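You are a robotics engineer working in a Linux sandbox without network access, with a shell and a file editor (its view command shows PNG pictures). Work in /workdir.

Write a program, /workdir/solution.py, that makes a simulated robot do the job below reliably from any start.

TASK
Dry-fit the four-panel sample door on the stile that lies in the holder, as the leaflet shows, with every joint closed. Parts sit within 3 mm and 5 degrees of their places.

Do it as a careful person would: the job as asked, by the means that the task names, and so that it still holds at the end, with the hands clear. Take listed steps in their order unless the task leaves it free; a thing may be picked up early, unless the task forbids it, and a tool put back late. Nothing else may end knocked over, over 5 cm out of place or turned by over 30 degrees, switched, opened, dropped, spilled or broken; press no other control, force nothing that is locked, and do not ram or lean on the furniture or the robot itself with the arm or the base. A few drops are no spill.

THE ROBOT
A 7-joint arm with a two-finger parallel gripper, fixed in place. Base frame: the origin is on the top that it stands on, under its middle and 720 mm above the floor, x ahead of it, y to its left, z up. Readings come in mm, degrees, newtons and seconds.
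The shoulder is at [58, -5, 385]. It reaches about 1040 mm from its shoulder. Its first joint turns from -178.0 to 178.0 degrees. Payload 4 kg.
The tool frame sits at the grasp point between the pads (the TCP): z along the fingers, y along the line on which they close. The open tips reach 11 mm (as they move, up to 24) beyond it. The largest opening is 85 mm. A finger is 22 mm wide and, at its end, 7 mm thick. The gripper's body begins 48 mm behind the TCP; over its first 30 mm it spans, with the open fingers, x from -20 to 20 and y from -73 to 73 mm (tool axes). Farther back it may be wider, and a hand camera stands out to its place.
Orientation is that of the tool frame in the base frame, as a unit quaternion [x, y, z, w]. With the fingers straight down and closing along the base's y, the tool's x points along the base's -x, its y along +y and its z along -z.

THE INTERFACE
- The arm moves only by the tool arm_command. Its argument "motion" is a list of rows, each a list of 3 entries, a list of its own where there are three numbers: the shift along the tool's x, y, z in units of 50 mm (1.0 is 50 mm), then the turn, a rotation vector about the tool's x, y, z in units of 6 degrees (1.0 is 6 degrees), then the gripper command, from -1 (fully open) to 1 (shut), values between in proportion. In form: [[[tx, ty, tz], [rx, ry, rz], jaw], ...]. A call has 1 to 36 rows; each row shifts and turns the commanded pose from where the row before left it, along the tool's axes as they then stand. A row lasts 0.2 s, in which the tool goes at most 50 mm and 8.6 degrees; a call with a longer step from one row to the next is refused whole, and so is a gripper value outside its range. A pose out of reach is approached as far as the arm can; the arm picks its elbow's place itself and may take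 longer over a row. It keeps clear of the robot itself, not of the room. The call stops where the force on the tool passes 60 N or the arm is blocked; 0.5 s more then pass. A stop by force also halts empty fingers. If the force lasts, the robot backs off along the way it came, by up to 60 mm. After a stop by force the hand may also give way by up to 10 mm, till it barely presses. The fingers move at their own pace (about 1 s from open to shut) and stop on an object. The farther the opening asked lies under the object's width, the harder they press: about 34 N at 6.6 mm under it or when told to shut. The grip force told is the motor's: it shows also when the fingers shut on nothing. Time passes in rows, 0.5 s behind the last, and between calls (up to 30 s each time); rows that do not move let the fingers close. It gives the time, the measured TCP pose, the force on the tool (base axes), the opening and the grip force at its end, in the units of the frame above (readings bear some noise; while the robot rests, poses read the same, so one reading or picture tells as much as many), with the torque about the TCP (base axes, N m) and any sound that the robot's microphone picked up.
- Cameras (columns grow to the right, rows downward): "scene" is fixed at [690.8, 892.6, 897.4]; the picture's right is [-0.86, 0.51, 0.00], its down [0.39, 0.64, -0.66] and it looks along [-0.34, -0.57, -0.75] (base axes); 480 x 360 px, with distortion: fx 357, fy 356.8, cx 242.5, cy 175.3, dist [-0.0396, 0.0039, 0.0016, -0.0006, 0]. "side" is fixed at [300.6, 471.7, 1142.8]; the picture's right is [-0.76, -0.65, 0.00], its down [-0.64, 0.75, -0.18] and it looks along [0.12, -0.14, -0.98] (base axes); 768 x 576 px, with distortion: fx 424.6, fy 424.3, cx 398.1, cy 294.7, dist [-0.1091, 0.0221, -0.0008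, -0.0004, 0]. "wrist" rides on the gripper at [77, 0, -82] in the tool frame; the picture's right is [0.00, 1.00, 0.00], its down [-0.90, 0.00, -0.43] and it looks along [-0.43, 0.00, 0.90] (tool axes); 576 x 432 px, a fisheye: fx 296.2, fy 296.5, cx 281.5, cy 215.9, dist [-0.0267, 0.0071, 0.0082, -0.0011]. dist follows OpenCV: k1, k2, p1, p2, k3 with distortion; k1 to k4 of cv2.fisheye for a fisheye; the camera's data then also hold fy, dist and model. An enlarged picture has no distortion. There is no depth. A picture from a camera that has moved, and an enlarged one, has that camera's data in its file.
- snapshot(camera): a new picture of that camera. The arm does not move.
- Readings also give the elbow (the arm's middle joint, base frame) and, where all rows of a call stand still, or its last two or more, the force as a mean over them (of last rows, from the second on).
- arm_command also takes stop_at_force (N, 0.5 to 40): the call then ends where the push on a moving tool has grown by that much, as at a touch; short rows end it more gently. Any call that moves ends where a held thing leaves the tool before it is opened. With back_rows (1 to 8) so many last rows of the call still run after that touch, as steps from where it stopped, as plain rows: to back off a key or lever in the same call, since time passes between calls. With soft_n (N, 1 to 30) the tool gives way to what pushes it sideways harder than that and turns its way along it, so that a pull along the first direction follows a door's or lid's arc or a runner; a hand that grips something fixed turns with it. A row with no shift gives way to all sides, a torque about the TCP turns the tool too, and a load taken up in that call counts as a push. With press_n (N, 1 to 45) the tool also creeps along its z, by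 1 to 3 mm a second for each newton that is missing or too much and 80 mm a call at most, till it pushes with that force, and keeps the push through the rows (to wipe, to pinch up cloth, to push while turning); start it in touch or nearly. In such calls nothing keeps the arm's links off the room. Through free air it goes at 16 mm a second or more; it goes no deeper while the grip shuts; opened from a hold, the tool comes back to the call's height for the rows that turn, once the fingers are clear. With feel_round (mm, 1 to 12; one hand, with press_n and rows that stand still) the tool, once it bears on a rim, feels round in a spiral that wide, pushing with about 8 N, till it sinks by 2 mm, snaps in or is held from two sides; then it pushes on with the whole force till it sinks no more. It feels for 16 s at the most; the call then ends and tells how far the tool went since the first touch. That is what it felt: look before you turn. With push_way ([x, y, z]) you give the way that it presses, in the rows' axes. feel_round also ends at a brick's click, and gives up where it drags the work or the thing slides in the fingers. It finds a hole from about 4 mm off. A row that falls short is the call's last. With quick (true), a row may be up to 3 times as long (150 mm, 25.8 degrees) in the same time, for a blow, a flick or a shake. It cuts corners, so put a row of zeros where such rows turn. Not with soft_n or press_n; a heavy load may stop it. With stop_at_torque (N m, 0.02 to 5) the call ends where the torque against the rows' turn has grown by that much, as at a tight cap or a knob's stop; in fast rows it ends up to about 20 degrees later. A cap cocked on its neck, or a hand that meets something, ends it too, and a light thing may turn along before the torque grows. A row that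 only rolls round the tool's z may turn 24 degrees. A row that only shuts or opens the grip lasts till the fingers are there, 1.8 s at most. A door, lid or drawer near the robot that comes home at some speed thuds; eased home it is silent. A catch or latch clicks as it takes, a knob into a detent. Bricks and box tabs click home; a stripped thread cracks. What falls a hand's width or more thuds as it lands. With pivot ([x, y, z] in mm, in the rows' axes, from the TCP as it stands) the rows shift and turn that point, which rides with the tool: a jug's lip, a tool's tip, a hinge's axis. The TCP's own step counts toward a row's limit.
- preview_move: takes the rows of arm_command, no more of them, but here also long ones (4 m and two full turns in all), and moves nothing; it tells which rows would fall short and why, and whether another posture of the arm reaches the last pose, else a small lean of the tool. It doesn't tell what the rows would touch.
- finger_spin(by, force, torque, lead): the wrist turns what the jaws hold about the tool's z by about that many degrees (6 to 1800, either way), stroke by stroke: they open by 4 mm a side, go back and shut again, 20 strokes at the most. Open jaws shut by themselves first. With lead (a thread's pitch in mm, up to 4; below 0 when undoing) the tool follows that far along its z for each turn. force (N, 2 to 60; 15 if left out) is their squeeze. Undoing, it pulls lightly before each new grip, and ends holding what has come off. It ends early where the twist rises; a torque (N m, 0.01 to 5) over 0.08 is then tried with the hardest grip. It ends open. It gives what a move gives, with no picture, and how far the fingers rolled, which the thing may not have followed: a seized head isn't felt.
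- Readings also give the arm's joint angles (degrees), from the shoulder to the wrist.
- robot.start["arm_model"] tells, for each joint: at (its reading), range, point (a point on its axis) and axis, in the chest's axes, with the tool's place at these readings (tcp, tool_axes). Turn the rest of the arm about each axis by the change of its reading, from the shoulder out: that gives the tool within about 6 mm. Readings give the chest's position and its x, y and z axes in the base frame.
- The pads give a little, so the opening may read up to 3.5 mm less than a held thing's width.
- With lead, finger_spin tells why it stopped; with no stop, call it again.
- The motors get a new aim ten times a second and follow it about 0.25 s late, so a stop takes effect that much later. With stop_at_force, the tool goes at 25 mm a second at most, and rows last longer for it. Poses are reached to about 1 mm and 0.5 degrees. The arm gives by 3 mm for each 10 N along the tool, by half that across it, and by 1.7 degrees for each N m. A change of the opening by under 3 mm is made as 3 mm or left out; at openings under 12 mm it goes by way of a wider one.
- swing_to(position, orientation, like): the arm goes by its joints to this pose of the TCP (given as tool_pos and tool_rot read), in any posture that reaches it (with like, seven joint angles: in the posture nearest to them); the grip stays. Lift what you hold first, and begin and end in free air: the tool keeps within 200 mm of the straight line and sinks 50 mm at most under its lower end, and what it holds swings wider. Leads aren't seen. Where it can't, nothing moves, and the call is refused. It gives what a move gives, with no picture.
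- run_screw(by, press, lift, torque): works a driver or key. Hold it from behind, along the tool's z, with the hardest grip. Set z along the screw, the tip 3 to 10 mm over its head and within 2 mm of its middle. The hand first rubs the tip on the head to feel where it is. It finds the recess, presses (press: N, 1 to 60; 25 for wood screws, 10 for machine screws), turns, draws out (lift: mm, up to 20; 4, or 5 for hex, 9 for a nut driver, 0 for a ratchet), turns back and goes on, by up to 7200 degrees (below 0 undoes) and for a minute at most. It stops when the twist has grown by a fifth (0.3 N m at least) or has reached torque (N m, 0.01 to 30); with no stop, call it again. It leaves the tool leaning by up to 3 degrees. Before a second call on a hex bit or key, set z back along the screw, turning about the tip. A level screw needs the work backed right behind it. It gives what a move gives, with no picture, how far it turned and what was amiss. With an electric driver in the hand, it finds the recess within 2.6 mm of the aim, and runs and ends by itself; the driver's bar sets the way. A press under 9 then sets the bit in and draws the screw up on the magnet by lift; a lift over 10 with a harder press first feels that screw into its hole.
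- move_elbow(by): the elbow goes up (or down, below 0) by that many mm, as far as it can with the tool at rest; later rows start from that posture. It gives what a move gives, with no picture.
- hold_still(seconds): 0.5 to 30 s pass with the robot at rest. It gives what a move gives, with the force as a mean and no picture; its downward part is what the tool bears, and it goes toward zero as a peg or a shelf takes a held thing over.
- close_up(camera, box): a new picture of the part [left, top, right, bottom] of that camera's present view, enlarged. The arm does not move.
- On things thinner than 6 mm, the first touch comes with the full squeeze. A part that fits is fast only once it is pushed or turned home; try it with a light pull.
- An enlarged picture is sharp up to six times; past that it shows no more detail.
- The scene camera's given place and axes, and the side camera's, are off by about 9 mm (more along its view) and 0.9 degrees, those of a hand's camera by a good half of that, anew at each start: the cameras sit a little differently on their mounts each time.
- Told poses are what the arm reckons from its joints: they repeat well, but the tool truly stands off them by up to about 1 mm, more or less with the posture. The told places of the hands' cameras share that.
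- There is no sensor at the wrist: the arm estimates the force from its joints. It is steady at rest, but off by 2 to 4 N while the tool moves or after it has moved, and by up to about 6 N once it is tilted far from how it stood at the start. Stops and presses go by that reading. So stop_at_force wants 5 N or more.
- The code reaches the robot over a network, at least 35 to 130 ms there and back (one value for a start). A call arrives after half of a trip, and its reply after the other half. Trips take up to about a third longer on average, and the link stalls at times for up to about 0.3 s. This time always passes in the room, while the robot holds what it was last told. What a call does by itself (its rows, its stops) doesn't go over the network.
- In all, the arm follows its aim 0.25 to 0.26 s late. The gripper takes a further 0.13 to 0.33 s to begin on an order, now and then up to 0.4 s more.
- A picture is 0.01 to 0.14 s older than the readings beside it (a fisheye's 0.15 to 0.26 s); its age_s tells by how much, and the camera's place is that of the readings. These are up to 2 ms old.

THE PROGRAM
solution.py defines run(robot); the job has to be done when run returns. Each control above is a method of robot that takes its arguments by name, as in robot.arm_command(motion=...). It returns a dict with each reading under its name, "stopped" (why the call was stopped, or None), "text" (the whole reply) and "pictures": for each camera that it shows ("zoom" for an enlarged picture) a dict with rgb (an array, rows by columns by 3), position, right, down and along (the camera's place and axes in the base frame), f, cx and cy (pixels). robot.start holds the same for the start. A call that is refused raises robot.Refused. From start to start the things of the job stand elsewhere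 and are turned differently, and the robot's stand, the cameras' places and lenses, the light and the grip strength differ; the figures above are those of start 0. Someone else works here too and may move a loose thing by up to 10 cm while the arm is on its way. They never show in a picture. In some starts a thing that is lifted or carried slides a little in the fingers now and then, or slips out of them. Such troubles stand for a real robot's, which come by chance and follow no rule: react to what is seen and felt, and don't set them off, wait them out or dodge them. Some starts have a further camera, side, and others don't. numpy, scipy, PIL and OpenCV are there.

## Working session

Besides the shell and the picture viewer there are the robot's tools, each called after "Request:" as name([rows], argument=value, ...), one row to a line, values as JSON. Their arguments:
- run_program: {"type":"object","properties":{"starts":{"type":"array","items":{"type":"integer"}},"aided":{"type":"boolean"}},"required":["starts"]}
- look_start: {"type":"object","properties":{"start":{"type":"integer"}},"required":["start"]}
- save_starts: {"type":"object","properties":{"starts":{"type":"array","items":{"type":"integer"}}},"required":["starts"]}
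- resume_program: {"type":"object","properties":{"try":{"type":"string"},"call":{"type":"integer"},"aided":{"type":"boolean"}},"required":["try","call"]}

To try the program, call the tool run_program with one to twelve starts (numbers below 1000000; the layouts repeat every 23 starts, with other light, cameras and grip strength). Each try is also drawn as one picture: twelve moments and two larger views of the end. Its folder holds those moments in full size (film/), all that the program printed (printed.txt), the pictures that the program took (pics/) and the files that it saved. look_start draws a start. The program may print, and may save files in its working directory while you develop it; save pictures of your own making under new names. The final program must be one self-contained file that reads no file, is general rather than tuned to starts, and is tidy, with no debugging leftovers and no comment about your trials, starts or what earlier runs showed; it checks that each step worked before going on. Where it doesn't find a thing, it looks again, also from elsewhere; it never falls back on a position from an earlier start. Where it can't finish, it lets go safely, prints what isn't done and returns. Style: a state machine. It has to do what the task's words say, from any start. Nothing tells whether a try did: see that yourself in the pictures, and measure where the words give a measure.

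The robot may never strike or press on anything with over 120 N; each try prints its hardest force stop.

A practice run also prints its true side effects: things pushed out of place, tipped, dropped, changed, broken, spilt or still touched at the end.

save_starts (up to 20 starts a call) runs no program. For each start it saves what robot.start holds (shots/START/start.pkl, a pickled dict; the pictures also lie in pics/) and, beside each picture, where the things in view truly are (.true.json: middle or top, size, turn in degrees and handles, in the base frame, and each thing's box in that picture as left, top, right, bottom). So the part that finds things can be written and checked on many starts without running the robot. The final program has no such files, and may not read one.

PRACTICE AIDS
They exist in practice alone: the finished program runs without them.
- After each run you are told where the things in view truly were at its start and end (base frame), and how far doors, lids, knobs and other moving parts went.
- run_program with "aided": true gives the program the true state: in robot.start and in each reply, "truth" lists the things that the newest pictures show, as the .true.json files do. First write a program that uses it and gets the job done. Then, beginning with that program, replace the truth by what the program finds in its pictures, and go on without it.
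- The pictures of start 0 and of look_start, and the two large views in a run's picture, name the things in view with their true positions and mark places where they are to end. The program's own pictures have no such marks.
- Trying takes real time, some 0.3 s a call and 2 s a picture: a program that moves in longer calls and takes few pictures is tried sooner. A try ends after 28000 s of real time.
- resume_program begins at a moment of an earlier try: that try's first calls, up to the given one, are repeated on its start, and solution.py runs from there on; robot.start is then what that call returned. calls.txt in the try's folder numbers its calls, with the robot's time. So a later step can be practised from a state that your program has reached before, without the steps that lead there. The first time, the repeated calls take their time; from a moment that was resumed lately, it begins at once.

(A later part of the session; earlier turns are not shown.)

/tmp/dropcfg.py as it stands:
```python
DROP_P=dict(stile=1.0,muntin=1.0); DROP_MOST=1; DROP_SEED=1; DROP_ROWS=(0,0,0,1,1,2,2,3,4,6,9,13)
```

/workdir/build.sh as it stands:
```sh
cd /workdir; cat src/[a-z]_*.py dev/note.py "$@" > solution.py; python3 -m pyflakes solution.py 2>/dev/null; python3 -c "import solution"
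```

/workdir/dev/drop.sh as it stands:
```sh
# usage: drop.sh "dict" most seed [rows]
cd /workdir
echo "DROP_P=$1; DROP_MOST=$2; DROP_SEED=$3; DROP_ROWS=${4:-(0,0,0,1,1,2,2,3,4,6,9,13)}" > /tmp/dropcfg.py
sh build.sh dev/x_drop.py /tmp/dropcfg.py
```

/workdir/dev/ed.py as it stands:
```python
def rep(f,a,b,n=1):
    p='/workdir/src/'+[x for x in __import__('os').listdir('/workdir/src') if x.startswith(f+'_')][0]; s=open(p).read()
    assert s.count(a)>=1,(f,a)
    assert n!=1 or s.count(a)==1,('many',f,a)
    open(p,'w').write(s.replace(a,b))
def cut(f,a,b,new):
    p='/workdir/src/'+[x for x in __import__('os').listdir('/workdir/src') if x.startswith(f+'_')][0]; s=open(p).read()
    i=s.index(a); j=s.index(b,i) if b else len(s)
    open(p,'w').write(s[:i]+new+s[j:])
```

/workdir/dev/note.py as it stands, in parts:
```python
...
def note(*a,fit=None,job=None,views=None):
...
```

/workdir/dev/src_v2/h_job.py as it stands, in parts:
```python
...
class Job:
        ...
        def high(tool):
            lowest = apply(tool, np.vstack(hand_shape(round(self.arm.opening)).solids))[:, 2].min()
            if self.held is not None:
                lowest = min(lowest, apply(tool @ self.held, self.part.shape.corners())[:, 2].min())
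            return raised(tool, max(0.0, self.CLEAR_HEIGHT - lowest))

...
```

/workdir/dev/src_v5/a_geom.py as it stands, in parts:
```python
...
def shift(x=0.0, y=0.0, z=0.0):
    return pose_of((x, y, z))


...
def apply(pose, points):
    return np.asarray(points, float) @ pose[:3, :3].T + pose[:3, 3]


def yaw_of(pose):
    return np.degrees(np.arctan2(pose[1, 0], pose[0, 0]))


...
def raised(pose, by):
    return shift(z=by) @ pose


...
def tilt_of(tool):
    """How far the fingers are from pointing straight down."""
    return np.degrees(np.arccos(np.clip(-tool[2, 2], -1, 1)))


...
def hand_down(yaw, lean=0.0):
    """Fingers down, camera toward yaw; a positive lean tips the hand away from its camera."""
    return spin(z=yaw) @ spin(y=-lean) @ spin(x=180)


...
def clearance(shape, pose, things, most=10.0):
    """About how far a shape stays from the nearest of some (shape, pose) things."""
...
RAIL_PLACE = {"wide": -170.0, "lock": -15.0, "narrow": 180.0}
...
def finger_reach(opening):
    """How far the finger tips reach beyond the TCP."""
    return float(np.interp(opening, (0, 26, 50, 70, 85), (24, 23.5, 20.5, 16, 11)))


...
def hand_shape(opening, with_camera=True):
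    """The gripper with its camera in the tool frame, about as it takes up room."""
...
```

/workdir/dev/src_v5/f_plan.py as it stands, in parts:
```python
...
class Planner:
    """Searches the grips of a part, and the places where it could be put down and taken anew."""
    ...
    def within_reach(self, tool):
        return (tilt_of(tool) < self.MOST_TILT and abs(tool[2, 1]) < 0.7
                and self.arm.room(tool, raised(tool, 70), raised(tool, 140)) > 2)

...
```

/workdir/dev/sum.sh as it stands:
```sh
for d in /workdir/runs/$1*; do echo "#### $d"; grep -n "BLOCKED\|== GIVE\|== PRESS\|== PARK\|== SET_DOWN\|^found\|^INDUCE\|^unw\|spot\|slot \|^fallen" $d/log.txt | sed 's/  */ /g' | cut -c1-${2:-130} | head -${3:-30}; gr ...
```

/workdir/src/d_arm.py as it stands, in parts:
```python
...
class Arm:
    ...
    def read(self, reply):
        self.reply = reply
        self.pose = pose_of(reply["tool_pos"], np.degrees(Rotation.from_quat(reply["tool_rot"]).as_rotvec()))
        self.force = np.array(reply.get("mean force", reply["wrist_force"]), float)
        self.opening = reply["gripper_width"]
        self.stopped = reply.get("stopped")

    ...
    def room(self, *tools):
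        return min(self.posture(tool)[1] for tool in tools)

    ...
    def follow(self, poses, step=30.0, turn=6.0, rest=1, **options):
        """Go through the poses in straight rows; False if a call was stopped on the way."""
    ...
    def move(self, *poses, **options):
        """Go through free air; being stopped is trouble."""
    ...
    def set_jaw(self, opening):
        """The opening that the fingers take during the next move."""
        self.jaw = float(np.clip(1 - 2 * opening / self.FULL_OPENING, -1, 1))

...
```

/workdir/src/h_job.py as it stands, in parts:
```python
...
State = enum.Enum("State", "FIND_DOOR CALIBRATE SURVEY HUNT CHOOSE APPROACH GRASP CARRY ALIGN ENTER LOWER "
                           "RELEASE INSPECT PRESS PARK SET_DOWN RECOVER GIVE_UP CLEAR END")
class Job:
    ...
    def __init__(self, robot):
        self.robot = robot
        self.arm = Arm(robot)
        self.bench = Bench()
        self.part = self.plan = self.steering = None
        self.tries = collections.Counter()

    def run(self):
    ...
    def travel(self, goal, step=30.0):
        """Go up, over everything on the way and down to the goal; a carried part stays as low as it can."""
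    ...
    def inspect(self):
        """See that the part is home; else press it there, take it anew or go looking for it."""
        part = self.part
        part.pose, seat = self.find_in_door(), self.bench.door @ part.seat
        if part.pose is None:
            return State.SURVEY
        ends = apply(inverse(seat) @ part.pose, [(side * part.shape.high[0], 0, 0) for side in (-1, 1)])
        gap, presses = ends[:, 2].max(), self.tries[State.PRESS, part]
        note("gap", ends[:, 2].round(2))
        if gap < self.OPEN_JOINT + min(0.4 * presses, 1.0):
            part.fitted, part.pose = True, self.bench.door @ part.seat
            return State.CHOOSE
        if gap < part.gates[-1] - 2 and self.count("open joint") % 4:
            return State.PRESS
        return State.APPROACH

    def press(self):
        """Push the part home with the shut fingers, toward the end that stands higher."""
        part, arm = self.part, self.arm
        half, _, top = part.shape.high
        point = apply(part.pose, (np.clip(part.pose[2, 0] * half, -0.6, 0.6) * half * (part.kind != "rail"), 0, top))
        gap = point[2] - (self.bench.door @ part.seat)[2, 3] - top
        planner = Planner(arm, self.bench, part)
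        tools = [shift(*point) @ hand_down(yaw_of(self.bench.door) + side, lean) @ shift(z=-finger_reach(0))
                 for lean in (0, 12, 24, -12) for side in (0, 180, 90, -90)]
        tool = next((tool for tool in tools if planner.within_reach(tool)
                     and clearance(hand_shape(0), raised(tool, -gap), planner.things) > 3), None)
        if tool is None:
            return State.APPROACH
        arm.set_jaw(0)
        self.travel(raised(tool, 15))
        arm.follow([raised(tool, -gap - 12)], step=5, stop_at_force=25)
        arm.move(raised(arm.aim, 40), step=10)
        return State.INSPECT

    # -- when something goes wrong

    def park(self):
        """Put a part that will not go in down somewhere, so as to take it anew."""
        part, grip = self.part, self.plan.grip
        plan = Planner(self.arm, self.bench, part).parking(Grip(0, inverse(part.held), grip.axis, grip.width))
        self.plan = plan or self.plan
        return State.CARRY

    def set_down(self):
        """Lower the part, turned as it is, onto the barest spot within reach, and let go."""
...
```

```bash
cd /workdir && cat > /tmp/e2.py <<'EOF'
exec(open('/workdir/dev/ed.py').read())
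rep('h','''        gap, presses = ends[:, 2].max(), self.tries[State.PRESS, part]
        note("gap", ends[:, 2].round(2))
        if gap < self.OPEN_JOINT + min(0.4 * presses, 1.0):
''','''        gap, felt, self.felt_gap = ends[:, 2].max(), self.felt_gap, np.inf
        note("gap", ends[:, 2].round(1), "" if felt > 99 else round(felt, 1))
        if (gap < self.OPEN_JOINT and part.kind != "stile") or (felt < self.OPEN_JOINT and gap < 3 * self.OPEN_JOINT):
''')
cut('h','    def press(self):','    # -- when something goes wrong','''    def press(self):
        """Push the part home with the shut fingers: the stile over both ends, the others toward their higher end."""
        part, half = self.part, self.part.shape.high[0]
        spots = {"stile": (RAIL_PLACE["wide"], RAIL_PLACE["narrow"]), "rail": (0,)}
        self.felt_gap = max(map(self.push_at, spots.get(part.kind, [np.clip(part.pose[2, 0] * half, -0.6, 0.6) * half])))
        return State.INSPECT

    def push_at(self, x):
        """Push on a point of the part's top; gives how high over its seat the fingers then feel it."""
        part, arm = self.part, self.arm
        top = part.shape.high[2]
        point = apply(part.pose, (x, 0, top))
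        home = (self.bench.door @ part.seat)[2, 3] + top
        planner = Planner(arm, self.bench, part)
        tools = [shift(*point[:2], home) @ hand_down(yaw_of(self.bench.door) + side, lean) @ shift(z=-finger_reach(0))
                 for lean in (0, 12, 24, -12) for side in (0, 180, 90, -90)]
        tools = [tool for tool in tools if planner.within_reach(tool) and clearance(hand_shape(0), tool, planner.things) > 3]
        if not tools:
            return np.inf
        tool = max(tools, key=lambda tool: min(arm.room(tool), 10))
        arm.set_jaw(0)
        self.travel(raised(tool, point[2] - home + 15))
        arm.follow([raised(tool, -12)], step=5, stop_at_force=20)
        gap = arm.pose[2, 3] - tool[2, 3]
        note("felt", x, gap, tilt_of(tool), arm.force, arm.stopped)
        arm.move(raised(arm.aim, 40), step=10)
        return gap

''')
rep('h','''        self.tries = collections.Counter()
''','''        self.felt_gap = np.inf
        self.tries = collections.Counter()
''')
EOF
python3 /tmp/e2.py; sh dev/drop.sh "dict(rail=0.5,panel=0.4)" 1 1; sed -i 's/\^unw/^felt/' dev/sum.sh
```

```text
(no output)
```

Request:
run_program(starts=[24,25,27,28], aided=true)

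```text
start 24: the program ran to its end; ended at 559 s after 226 calls; force stops 0; side effects: none; picture: runs/027_start24/film.png
truly, at the start (base frame, mm): door stile middle [369.0, 289.0, 20.0], turned 91.0 degrees; wide door rail middle [181.0, -120.0, 104.0], turned 118.0 degrees; lock rail middle [357.0, -25.0, 104.0], turned 118.0 degrees; narrow door rail middle [269.0, -72.0, 104.0], turned 118.0 degrees; short raised panel middle [363.0, 677.0, 47.0], turned 113.0 degrees; short raised panel middle [253.0, 629.0, 47.0], turned 113.0 degrees; short muntin middle [423.0, 445.0, 15.0], turned 96.0 degrees; long raised panel middle [308.0, 653.0, 47.0], turned 113.0 degrees; long raised panel middle [198.0, 606.0, 47.0], turned 113.0 degrees; long muntin middle [431.0, 228.0, 15.0], turned 89.0 degrees; door stile middle [265.0, 270.0, 32.0], turned 90.0 degrees
truly, at the end (base frame, mm): door stile middle [372.0, 290.0, 20.0], turned 92.0 degrees; wide door rail middle [181.0, -120.0, 104.0], turned 118.0 degrees; lock rail middle [349.0, 160.0, 25.0], turned -161.0 degrees; narrow door rail middle [265.0, 450.0, 122.0], turned 90.0 degrees; short raised panel middle [363.0, 677.0, 47.0], turned 113.0 degrees; short raised panel middle [253.0, 629.0, 47.0], turned 113.0 degrees; short muntin middle [423.0, 445.0, 15.0], turned 96.0 degrees; long raised panel middle [308.0, 653.0, 47.0], turned 113.0 degrees; long raised panel middle [198.0, 606.0, 47.0], turned 113.0 degrees; long muntin middle [431.0, 228.0, 15.0], turned 89.0 degrees; door stile middle [265.0, 270.0, 32.0], turned 90.0 degrees; rail block middle [269.0, -72.0, 17.0], turned 118.0 degrees
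CARRY: the arm stopped short: INDUCED DROP at row 0
CARRY: the arm stopped short: INDUCED DROP at row 2
No grip on the lock rail (step 2) is within reach.
No grip on the lock rail (step 2) is within reach.
No grip on the lock rail (step 2) is within reach.
Not done, still to fit: wide rail (step 2), lock rail (step 2), short panel (step 3), long panel (step 3), short muntin (step 4), long muntin (step 4), short panel (step 5), long panel (step 5), top stile (step 6).

start 25: the program ran to its end; ended at 403 s after 147 calls; force stops 0; side effects: none; picture: runs/027_start25/film.png
truly, at the start (base frame, mm): door stile middle [365.0, -145.0, 20.0], turned 47.0 degrees; wide door rail middle [-55.0, -218.0, 104.0], turned 53.0 degrees; lock rail middle [105.0, -338.0, 104.0], turned 53.0 degrees; narrow door rail middle [25.0, -278.0, 104.0], turned 53.0 degrees; short raised panel middle [684.0, 148.0, 47.0], turned 61.0 degrees; short raised panel middle [579.0, 207.0, 47.0], turned 61.0 degrees; short muntin middle [537.0, -75.0, 15.0], turned 43.0 degrees; long raised panel middle [631.0, 178.0, 47.0], turned 61.0 degrees; long raised panel middle [526.0, 236.0, 47.0], turned 61.0 degrees; long muntin middle [341.0, -262.0, 15.0], turned 49.0 degrees; door stile middle [308.0, -67.0, 32.0], turned 45.0 degrees
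truly, at the end (base frame, mm): door stile middle [365.0, -146.0, 20.0], turned 47.0 degrees; wide door rail middle [-55.0, -218.0, 104.0], turned 53.0 degrees; lock rail middle [104.0, -338.0, 104.0], turned 53.0 degrees; narrow door rail middle [162.0, -292.0, 13.0], turned 47.0 degrees; short raised panel middle [684.0, 148.0, 47.0], turned 61.0 degrees; short raised panel middle [579.0, 207.0, 47.0], turned 61.0 degrees; short muntin middle [537.0, -75.0, 15.0], turned 43.0 degrees; long raised panel middle [631.0, 178.0, 47.0], turned 61.0 degrees; long raised panel middle [526.0, 236.0, 47.0], turned 61.0 degrees; long muntin middle [341.0, -262.0, 15.0], turned 49.0 degrees; door stile middle [308.0, -67.0, 32.0], turned 45.0 degrees; rail block middle [25.0, -278.0, 17.0], turned 53.0 degrees
CARRY: the arm stopped short: INDUCED DROP at row 3
No grip on the narrow rail (step 2) is within reach.
No grip on the narrow rail (step 2) is within reach.
No grip on the narrow rail (step 2) is within reach.
Not done, still to fit: wide rail (step 2), lock rail (step 2), narrow rail (step 2), short panel (step 3), long panel (step 3), short muntin (step 4), long muntin (step 4), short panel (step 5), long panel (step 5), top stile (step 6).

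start 27: the program ran to its end; ended at 391 s after 147 calls; force stops 0; side effects: none; picture: runs/027_start27/film.png
truly, at the start (base frame, mm): door stile middle [367.0, 257.0, 20.0], turned 88.0 degrees; wide door rail middle [178.0, -50.0, 104.0], turned 68.0 degrees; lock rail middle [364.0, -125.0, 104.0], turned 68.0 degrees; narrow door rail middle [271.0, -88.0, 104.0], turned 68.0 degrees; short raised panel middle [355.0, 624.0, 47.0], turned 82.0 degrees; short raised panel middle [237.0, 641.0, 47.0], turned 82.0 degrees; short muntin middle [448.0, 425.0, 15.0], turned 88.0 degrees; long raised panel middle [296.0, 633.0, 47.0], turned 82.0 degrees; long raised panel middle [177.0, 650.0, 47.0], turned 82.0 degrees; long muntin middle [438.0, 151.0, 15.0], turned 87.0 degrees; door stile middle [265.0, 270.0, 32.0], turned 90.0 degrees; rail block middle [271.0, -88.0, 17.0], turned 68.0 degrees
truly, at the end (base frame, mm): door stile middle [370.0, 256.0, 20.0], turned 88.0 degrees; wide door rail middle [178.0, -50.0, 104.0], turned 68.0 degrees; lock rail middle [364.0, -125.0, 104.0], turned 68.0 degrees; narrow door rail middle [337.0, 213.0, 20.0], turned -178.0 degrees; short raised panel middle [355.0, 624.0, 47.0], turned 82.0 degrees; short raised panel middle [237.0, 641.0, 47.0], turned 82.0 degrees; short muntin middle [448.0, 425.0, 15.0], turned 88.0 degrees; long raised panel middle [296.0, 633.0, 47.0], turned 82.0 degrees; long raised panel middle [177.0, 650.0, 47.0], turned 82.0 degrees; long muntin middle [438.0, 151.0, 15.0], turned 87.0 degrees; door stile middle [265.0, 270.0, 32.0], turned 90.0 degrees
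CARRY: the arm stopped short: INDUCED DROP at row 9
No grip on the narrow rail (step 2) is within reach.
No grip on the narrow rail (step 2) is within reach.
No grip on the narrow rail (step 2) is within reach.
Not done, still to fit: wide rail (step 2), lock rail (step 2), narrow rail (step 2), short panel (step 3), long panel (step 3), short muntin (step 4), long muntin (step 4), short panel (step 5), long panel (step 5), top stile (step 6).

start 28: the program ran to its end; ended at 563 s after 229 calls; force stops 0; side effects: none; picture: runs/027_start28/film.png
truly, at the start (base frame, mm): door stile middle [370.0, -136.0, 20.0], turned 44.0 degrees; wide door rail middle [-38.0, -240.0, 104.0], turned 63.0 degrees; lock rail middle [141.0, -330.0, 104.0], turned 63.0 degrees; narrow door rail middle [52.0, -285.0, 104.0], turned 63.0 degrees; short raised panel middle [611.0, 60.0, 47.0], turned 14.0 degrees; short raised panel middle [582.0, 177.0, 47.0], turned 14.0 degrees; short muntin middle [485.0, -108.0, 15.0], turned 38.0 degrees; long raised panel middle [596.0, 118.0, 47.0], turned 14.0 degrees; long raised panel middle [567.0, 235.0, 47.0], turned 14.0 degrees; long muntin middle [357.0, -239.0, 15.0], turned 34.0 degrees; door stile middle [308.0, -67.0, 32.0], turned 45.0 degrees; leaflet middle [309.0, 292.0, 133.0], turned 58.0 degrees; panel stand middle [589.0, 147.0, 10.0], turned 14.0 degrees
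truly, at the end (base frame, mm): door stile middle [370.0, -136.0, 20.0], turned 44.0 degrees; wide door rail middle [-38.0, -240.0, 104.0], turned 63.0 degrees; lock rail middle [141.0, -330.0, 104.0], turned 63.0 degrees; narrow door rail middle [47.0, -117.0, 20.0], turned -16.0 degrees; short raised panel middle [611.0, 60.0, 47.0], turned 14.0 degrees; short raised panel middle [582.0, 177.0, 47.0], turned 14.0 degrees; short muntin middle [485.0, -108.0, 15.0], turned 38.0 degrees; long raised panel middle [596.0, 118.0, 47.0], turned 14.0 degrees; long raised panel middle [567.0, 235.0, 47.0], turned 14.0 degrees; long muntin middle [357.0, -239.0, 15.0], turned 34.0 degrees; door stile middle [308.0, -67.0, 32.0], turned 45.0 degrees; rail block middle [52.0, -285.0, 17.0], turned 63.0 degrees
CARRY: the arm stopped short: INDUCED DROP at row 3
Not done, still to fit: wide rail (step 2), lock rail (step 2), narrow rail (step 2), short panel (step 3), long panel (step 3), short muntin (step 4), long muntin (step 4), short panel (step 5), long panel (step 5), top stile (step 6).
```

```bash
cd /workdir && sh dev/sum.sh 027 140 14; ls runs/027_start24/film | head -30; python3 -c "
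from PIL import Image
ims=[Image.open(f'/workdir/runs/027_start{s}/film.png') for s in (24,25,27,28)]
print(ims[0].size)"
```

```text
#### /workdir/runs/027_start24
51:INDUCE narrow rail (step 2) 0
73:fallen [(0.94, 802), (0.36, 873), (0.9, 669), (0.31, 829), (0.93, 802), (0.39, 765), (0.9, 671), (0.38, 675), (0.93, 801), (0.34, 1044), 
74:found [ 271.1 -73. 103.5 -91.6 -154.7 -0. ] 0.9329324814923184 [0.94 0.93 0.94 0.9 0.92 0.96] #19
126:INDUCE lock rail (step 2) 2
148:fallen [(0.96, 1521), (0.57, 992), (0.96, 1523), (0.46, 1072), (0.95, 1523), (0.52, 1062)]
149:found [349.1 160. 24.5 -70.4 68.5 70.3] 0.9555538658497058 [0.98 0.98 0.76 0.96 0.95 0.99] #36
172:fallen [(0.84, 1545), (0.56, 1010), (0.95, 1514), (0.45, 1066), (0.83, 1514), (0.57, 1003)]
173:found [349.1 160.2 23.5 -70.4 68.6 70.4] 0.9511790991188138 [0.97 0.97 0.82 0.93 0.93 0.99] #39
195:fallen [(0.96, 1516), (0.37, 982), (0.96, 1516), (0.59, 939), (0.96, 1516), (0.53, 1112)]
196:found [348.8 159.8 23. -70.4 68.7 70.4] 0.9562967983817658 [0.98 0.98 0.81 0.95 0.94 0.99] #42
199:== GIVE_UP lock rail (step 2) 528.0 [37.8, 11.0, -2.8, 115.4, 4.3, 54.1, 76.3]
 [-1.2 -1.2] 

      3 No grip on the lock rail (step 2) is within reach.
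      1 Not done, still to fit: wide rail (step 2), lock rail (step 2), short panel (step 3), long panel (step 3), sho
#### /workdir/runs/027_start25
51:INDUCE narrow rail (step 2) 3
73:fallen [(0.46, 1091), (0.96, 971), (0.34, 1533), (0.88, 1109), (0.54, 913), (0.96, 970), (0.38, 1337), (0.88, 1110), (0.49, 1074), (0.96,
74:found [ 161.2 -292. 12. -84.6 -36.6 37.4] 0.9644506309626889 [0.96 0.97 0.97 0.96 0.95 0.99] #19
97:fallen [(0.57, 1005), (0.65, 1096), (0.42, 1432), (0.88, 1115), (0.88, 1116), (0.53, 942), (0.98, 980), (0.38, 1349), (0.88, 1116), (0.5,
98:found [ 161.4 -292.1 12.1 -84.5 -36.8 37.1] 0.9783175228942946 [0.98 0.98 0.97 0.97 0.98 0.99] #22
120:fallen [(0.54, 910), (0.88, 1101), (0.39, 1337), (0.97, 968), (0.45, 1070), (0.88, 1101), (0.43, 1297), (0.97, 968), (0.58, 1003), (0.88
121:found [ 161.2 -292.1 12.1 84.3 37.2 36.7] 0.971071282110472 [0.98 0.97 0.96 0.95 0.97 0.99] #25
124:== GIVE_UP narrow rail (step 2) 371.9 [-58.6, 10.8, 0.8, 119.0, 3.6, 51.2, 76.7]

      3 No grip on the narrow rail (step 2) is within reach.
      1 Not done, still to fit: wide rail (step 2), lock rail (step 2), narrow rail (step 2), short panel (step 3), lo
#### /workdir/runs/027_start27
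51:INDUCE narrow rail (step 2) 9
73:fallen [(0.79, 1467), (0.64, 889), (0.95, 1022), (0.57, 1024), (0.95, 1022), (0.64, 891), (0.79, 1466), (0.66, 812), (0.78, 1467), (0.64,
74:found [337.1 213.2 20.1 -70.5 -68.3 -71. ] 0.9520616923964434 [0.99 0.97 0.87 0.94 0.96 0.99] #19
97:fallen [(0.78, 1463), (0.64, 895), (0.96, 1014), (0.54, 1017), (0.78, 1463), (0.37, 1392), (0.96, 1014), (0.6, 596), (0.78, 1463), (0.46,
98:found [337.2 213.5 19.4 -70.6 -68.3 -70.9] 0.9568221949024663 [0.98 0.97 0.86 0.95 0.96 0.99] #22
120:fallen [(0.78, 1462), (0.83, 645), (0.95, 1016), (0.59, 969), (0.78, 1462), (0.83, 645), (0.95, 1016), (0.72, 787), (0.78, 1462), (0.84,
121:found [337.1 213.2 19.6 -70.6 -68.3 -70.9] 0.9475250776689049 [0.98 0.97 0.85 0.94 0.95 0.98] #25
124:== GIVE_UP narrow rail (step 2) 366.4 [46.9, 14.0, -2.0, 112.9, 4.2, 53.7, 76.5]

      3 No grip on the narrow rail (step 2) is within reach.
      1 Not done, still to fit: wide rail (step 2), lock rail (step 2), narrow rail (step 2), short panel (step 3), lo
#### /workdir/runs/027_start28
51:INDUCE narrow rail (step 2) 3
71:fallen [(0.34, 982), (0.23, 949), (0.3, 655), (0.2, 746), (0.38, 1021), (0.2, 772), (0.28, 722), (0.19, 661), (0.27, 740), (0.21, 626), (
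93:fallen [(0.0, 0), (0.0, 0), (0.0, 0), (0.0, 0), (0.0, 0), (0.0, 0), (0.0, 0), (0.0, 0), (0.0, 0), (0.0, 0), (0.0, 0), (0.0, 0)]
110:fallen [(0.33, 372), (0.27, 339), (0.29, 607), (0.27, 479), (0.29, 425), (0.41, 289), (0.28, 721), (0.35, 536), (0.33, 370), (0.34, 322)
149:fallen [(0.3, 518), (0.17, 293), (0.22, 379), (0.16, 290), (0.21, 369), (0.21, 470), (0.33, 533), (0.13, 362), (0.23, 360), (0.23, 362),
171:fallen [(0.0, 0), (0.0, 0), (0.0, 0), (0.0, 0), (0.0, 0), (0.0, 0), (0.0, 0), (0.0, 0), (0.0, 0), (0.0, 0), (0.0, 0), (0.0, 0)]
191:fallen [(0.27, 494), (0.23, 663), (0.3, 696), (0.18, 535), (0.31, 951), (0.23, 825), (0.32, 654), (0.22, 690), (0.31, 950), (0.19, 827),
210:fallen [(0.43, 424), (0.17, 282), (0.2, 282), (0.17, 275), (0.19, 373), (0.23, 281), (0.33, 520), (0.25, 313), (0.21, 368), (0.19, 417),
212:== GIVE_UP narrow rail (step 2) 559.0 [-14.6, -11.1, 35.8, 131.9, 18.1, 72.6, -150.2]

      1 Not done, still to fit: wide rail (step 2), lock rail (step 2), narrow rail (step 2), short panel (step 3), lo
00_0s.png
01_36s.png
02_58s.png
03_81s.png
04_106s.png
05_133s.png
06_178s.png
07_233s.png
08_279s.png
09_356s.png
10_432s.png
11_559s.png
(1280, 1000)
```

```bash
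cd /workdir && cat > dev/ends.py <<'EOF'
import sys,glob
from PIL import Image
# ends.py RUN starts... : the last film frames side by side
run=sys.argv[1]; S=sys.argv[2:]
ims=[]
for s in S:
    im=Image.open(f'/workdir/runs/{run}_start{s}/film.png'); ims.append(im.crop((0,im.size[1]-480,1280,im.size[1])))
W=Image.new('RGB',(1280,480*len(ims)))
for k,im in enumerate(ims): W.paste(im,(0,480*k))
W.save('/tmp/a.png')
EOF
python3 dev/ends.py 027 24 25 27 28
```

```text
(no output)
```

View /tmp/a.png

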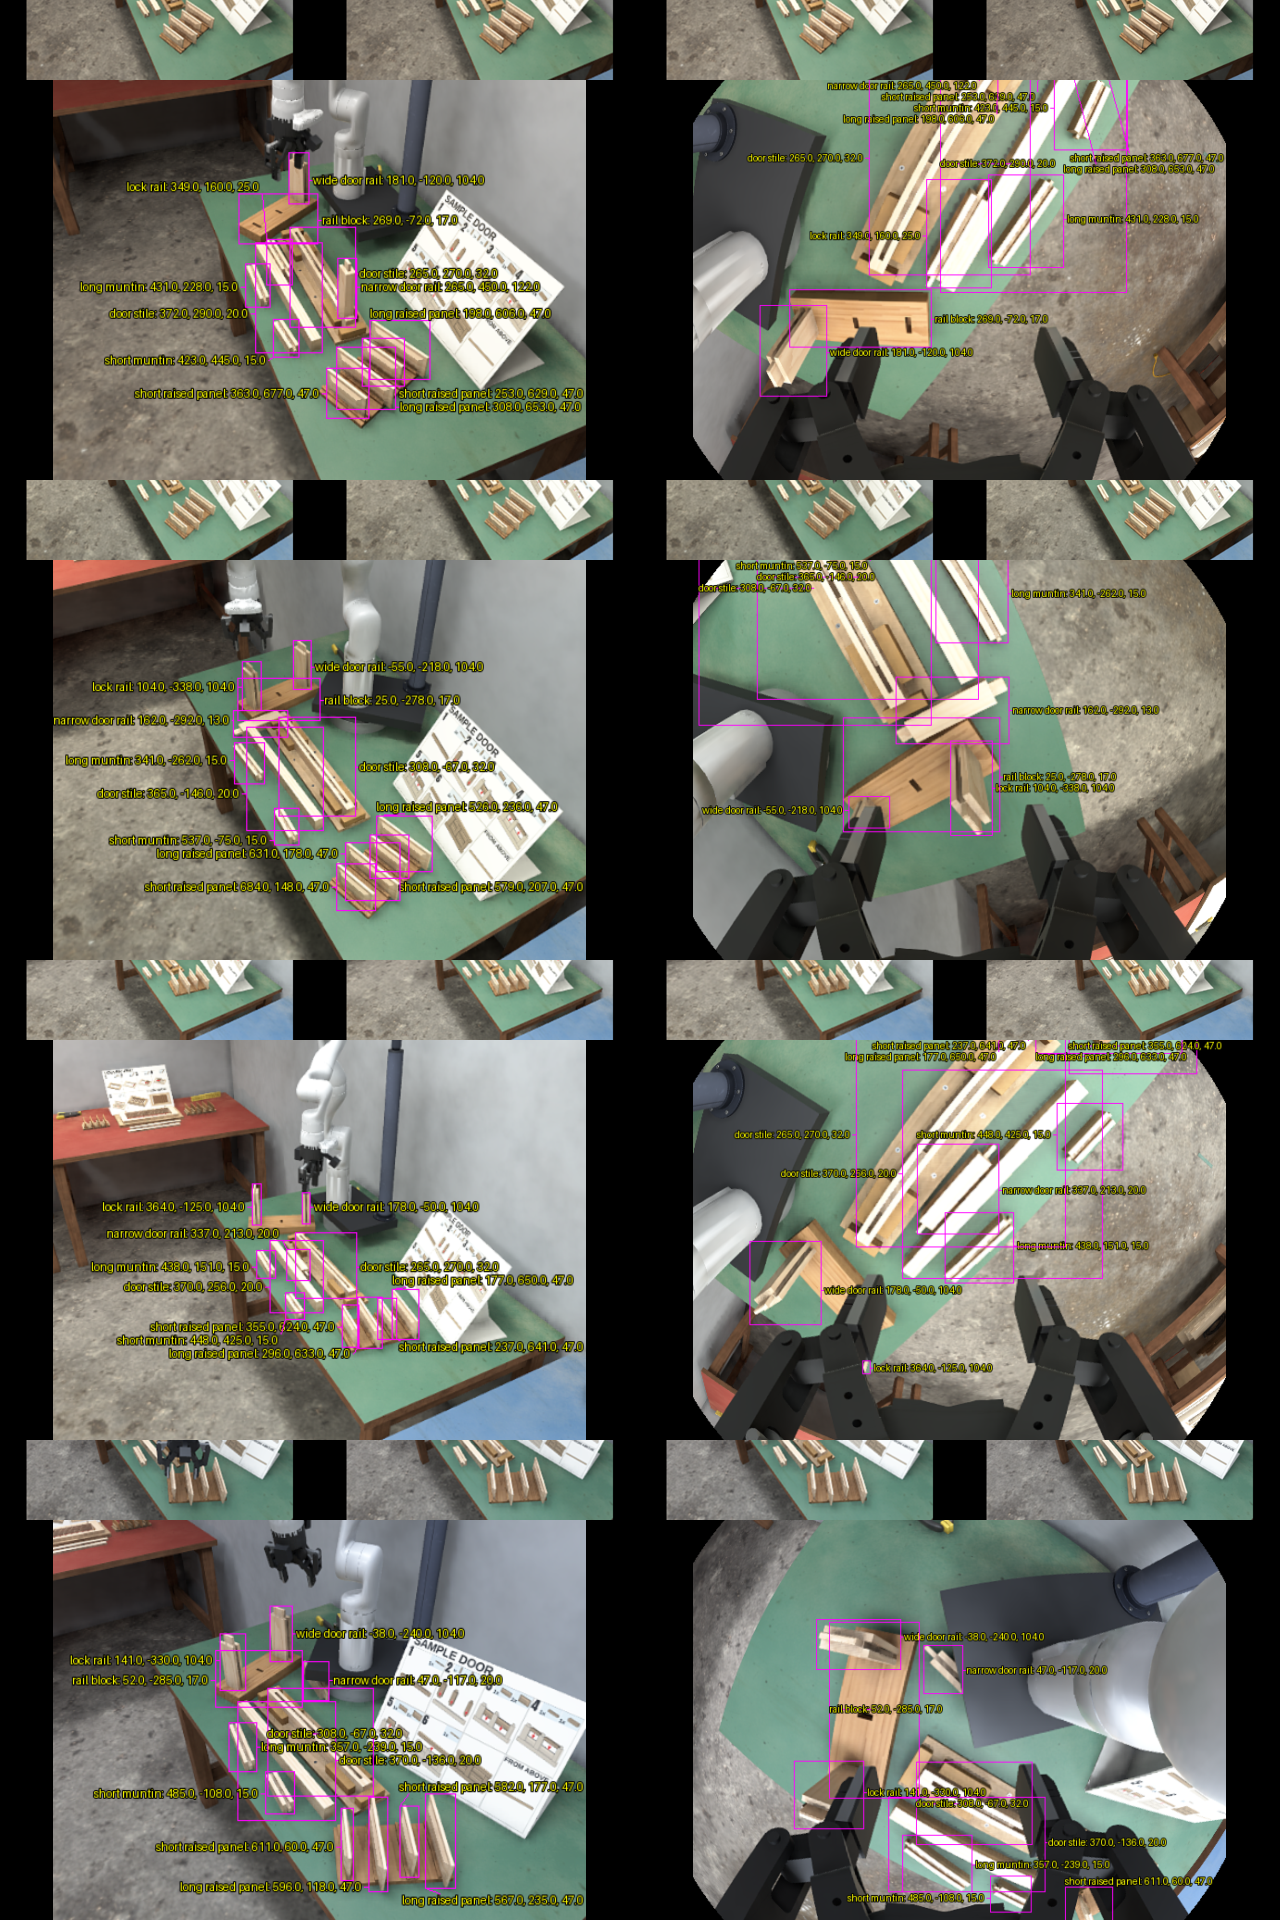

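```bash
cd /workdir && grep -H -i "slip\|left the\|no longer\|fell\|out of" runs/0*/printed.txt | grep -v "out of reach" | cut -c1-200 | sed 's/printed.txt//' | head -40
```

```text
runs/014_start0/:trouble the arm stopped short: stopped in row 16: the held thing left the tool; the commanded pose is now the measured one
runs/017_start3/:trouble the arm stopped short: stopped in row 11: the held thing left the tool; the commanded pose is now the measured one
runs/021_start3/:GRASP: the arm stopped short: stopped in row 8: the held thing left the tool; the commanded pose is now the measured one
runs/021_start3/:CARRY: the arm stopped short: stopped in row 7: the held thing left the tool; the commanded pose is now the measured one
runs/024_start10/:CARRY: the arm stopped short: stopped in row 5: the held thing left the tool; the commanded pose is now the measured one
runs/024_start3/:CARRY: the arm stopped short: stopped in row 3: the held thing left the tool; the commanded pose is now the measured one
runs/024_start3/:CARRY: the arm stopped short: stopped in row 4: the held thing left the tool; the commanded pose is now the measured one
```

```bash
cd /workdir && for r in 021_start3 024_start10 024_start3; do echo $r; grep -B1 "^== RECOVER" <(grep "^==" runs/$r/log.txt) | cut -c1-60; done; for r in 014_start0 017_start3; do echo $r; grep -n -B6 "left the tool" runs/$r/printed.txt | cut -c1-100 | head -12; done; for r in runs/02[0-5]_start*; do echo -n "$r "; grep "in hand" $r/log.txt | awk '{print}' | sed 's/.*\[//; s/\]//' | awk '{d=sqrt($1*$1+$3*$3); if (d>4) printf "%.0f ", d}' ; echo; done | awk 'NF>1' | cut -c1-100
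```

```text
021_start3
== GRASP short muntin (step 4) 350.8 [70.0, 55.9, 32.9, 67.7
== RECOVER short muntin (step 4) 360.3 [68.1, 62.5, 30.8, 79
--
== CARRY short panel (step 5) 553.3 [67.0, 67.8, 18.9, 48.8,
== RECOVER short panel (step 5) 555.2 [66.1, 53.5, 13.8, 69.
--
== SURVEY short panel (step 5) 609.2 [72.4, 47.6, 21.3, 59.3
== RECOVER short panel (step 5) 622.0 [14.6, -39.2, 27.2, 12
== SURVEY short panel (step 5) 628.2 [13.6, -38.5, 24.8, 120
== RECOVER short panel (step 5) 631.4 [12.9, -38.7, 28.3, 12
== SURVEY short panel (step 5) 637.6 [12.0, -38.2, 25.7, 119
== RECOVER short panel (step 5) 641.6 [12.8, -36.4, 28.8, 12
== SURVEY short panel (step 5) 648.0 [11.9, -36.1, 26.1, 119
== RECOVER short panel (step 5) 652.0 [12.7, -36.4, 27.0, 12
== SURVEY short panel (step 5) 658.3 [11.8, -36.0, 24.6, 120
== RECOVER short panel (step 5) 661.6 [10.9, -38.3, 26.9, 12
== SURVEY short panel (step 5) 668.0 [10.1, -37.9, 24.4, 120
== RECOVER short panel (step 5) 672.0 [11.0, -36.0, 27.2, 12
== SURVEY short panel (step 5) 678.4 [10.2, -35.8, 24.7, 119
== RECOVER short panel (step 5) 682.5 [10.3, -36.0, 26.4, 12
== SURVEY short panel (step 5) 689.0 [9.5, -35.7, 23.8, 120.
== RECOVER short panel (step 5) 693.0 [9.3, -35.7, 25.9, 127
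== SURVEY short panel (step 5) 699.4 [8.6, -35.5, 23.5, 120.
== RECOVER short panel (step 5) 702.7 [8.1, -37.8, 24.6, 127
== SURVEY short panel (step 5) 709.1 [7.3, -37.3, 22.3, 120.
== RECOVER short panel (step 5) 713.5 [7.8, -35.5, 25.5, 127
== SURVEY short panel (step 5) 719.7 [7.1, -35.4, 23.1, 120.
== RECOVER short panel (step 5) 724.0 [7.1, -35.4, 24.1, 127
== SURVEY short panel (step 5) 730.5 [6.5, -35.2, 21.8, 120.
== RECOVER short panel (step 5) 734.0 [5.5, -37.4, 24.5, 127
== SURVEY short panel (step 5) 740.2 [4.8, -37.1, 22.1, 120.
== RECOVER short panel (step 5) 744.5 [5.4, -35.4, 24.1, 127
== SURVEY short panel (step 5) 751.0 [4.7, -35.3, 21.9, 120.
== RECOVER short panel (step 5) 754.5 [4.1, -37.2, 23.2, 127
== SURVEY short panel (step 5) 761.0 [3.4, -37.0, 20.7, 120.
== RECOVER short panel (step 5) 764.5 [3.3, -37.1, 23.3, 127
== SURVEY short panel (step 5) 770.9 [2.7, -36.7, 21.2, 120.
== RECOVER short panel (step 5) 774.5 [3.0, -37.1, 22.5, 127
== SURVEY short panel (step 5) 780.8 [2.5, -36.9, 20.3, 120.
== RECOVER short panel (step 5) 784.4 [2.5, -37.1, 23.0, 127
== SURVEY short panel (step 5) 790.6 [1.9, -36.9, 20.8, 120.
== RECOVER short panel (step 5) 794.2 [1.6, -37.0, 22.5, 127
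== SURVEY short panel (step 5) 800.6 [1.0, -36.8, 20.2, 120.
== RECOVER short panel (step 5) 804.3 [1.4, -37.0, 22.0, 127
== SURVEY short panel (step 5) 810.7 [0.9, -36.8, 19.9, 120.
== RECOVER short panel (step 5) 815.2 [-4.9, -35.6, 20.0, 12
== SURVEY short panel (step 5) 821.4 [-5.4, -35.5, 18.1, 120
== RECOVER short panel (step 5) 826.0 [-10.9, -35.6, 16.9, 1
== SURVEY short panel (step 5) 832.4 [-11.1, -35.5, 15.4, 12
== RECOVER short panel (step 5) 836.6 [-9.8, -37.1, 14.7, 12
== SURVEY short panel (step 5) 842.8 [-9.9, -37.1, 13.3, 121
== RECOVER short panel (step 5) 848.0 [-16.4, -36.2, 13.1, 1
== SURVEY short panel (step 5) 854.4 [-16.5, -36.2, 11.8, 12
== RECOVER short panel (step 5) 859.0 [-15.1, -37.7, 10.9, 1
== SURVEY short panel (step 5) 865.2 [-15.0, -37.8, 9.7, 122
== RECOVER short panel (step 5) 870.7 [-22.5, -37.0, 9.6, 12
== SURVEY short panel (step 5) 877.1 [-22.4, -36.9, 8.8, 121
== RECOVER short panel (step 5) 882.0 [-16.2, -37.9, 9.9, 12
== SURVEY short panel (step 5) 888.2 [-16.1, -37.9, 9.1, 122
== RECOVER short panel (step 5) 893.8 [-22.9, -37.3, 9.2, 12
== SURVEY short panel (step 5) 900.0 [-22.8, -37.2, 8.5, 121
== RECOVER short panel (step 5) 905.6 [-24.2, -37.5, 8.9, 12
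== SURVEY short panel (step 5) 912.0 [-24.1, -37.4, 8.1, 122
== RECOVER short panel (step 5) 917.6 [-23.5, -37.4, 8.0, 12
024_start10
== CARRY top stile (step 6) 654.8 [63.5, 52.2, 20.8, 100.1, 
== RECOVER top stile (step 6) 656.3 [66.8, 40.4, 25.4, 99.3,
024_start3
== CARRY short muntin (step 4) 427.5 [61.1, 59.9, 17.1, 79.6
== RECOVER short muntin (step 4) 428.6 [61.8, 54.7, 17.8, 84
--
== CARRY top stile (step 6) 733.4 [51.5, 49.0, 2.5, 106.8, 1
== RECOVER top stile (step 6) 734.7 [51.1, 37.5, 2.0, 105.4,
014_start0
23-== GRASP lock rail (step 2) 77.9
24-   fit [-0.21  0.2   0.07  0.03 -0.02 -0.01] sup [0.93 0.83 0.7  0.74 0.89 0.94] seen [102.  76. 
25-opening 50.0 force [0.46 1.05 0.2 ] off [-0.01 -0.93  0.1   0.22 -0.23 -0.09]
26-   fit [-0.63  0.94  1.06 -0.09  0.36  0.07] sup [0.97 0.99 0.96 0.99 0.96 0.97] seen [61. 61. 25
27-   in hand [-1.79  0.67  1.16 -0.32  0.6   0.06]
28-== CARRY lock rail (step 2) 87.5
29:trouble the arm stopped short: stopped in row 16: the held thing left the tool; the commanded pos
017_start3
23-== GRASP lock rail (step 2) 70.9
24-   fit [-0.19  0.05 -0.14  0.08 -0.03 -0.09] sup [0.96 0.95 0.92 0.93 0.95 0.98] seen [113.  57. 
25-opening 49.9 force [-1.    0.36 -0.77] off [-0.29 -0.26 -0.17 -0.16  0.3  -0.07]
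26-   fit [ 1.15  0.27  0.82 -0.15 -0.03 -0.03] sup [0.97 0.99 0.99 1.   0.97 0.99] seen [71. 80. 26
27-   in hand [ 1.    0.4   0.53  0.15 -0.13 -0.17]
28-== CARRY lock rail (step 2) 80.8
29:trouble the arm stopped short: stopped in row 11: the held thing left the tool; the commanded pos
runs/021_start0 4 5 5 7 7 8 9 
runs/021_start2 5 4 4 
runs/021_start5 12 6 5 5 5 
runs/023_start0 5 
runs/024_start10 11 11 10 11 11 
runs/024_start11 19 18 5 5 4 5 5 
runs/024_start3 7 7 7 7 7 7 7 
runs/024_start9 5 grep: runs/022_start0/log.txt: No such file or directory
```

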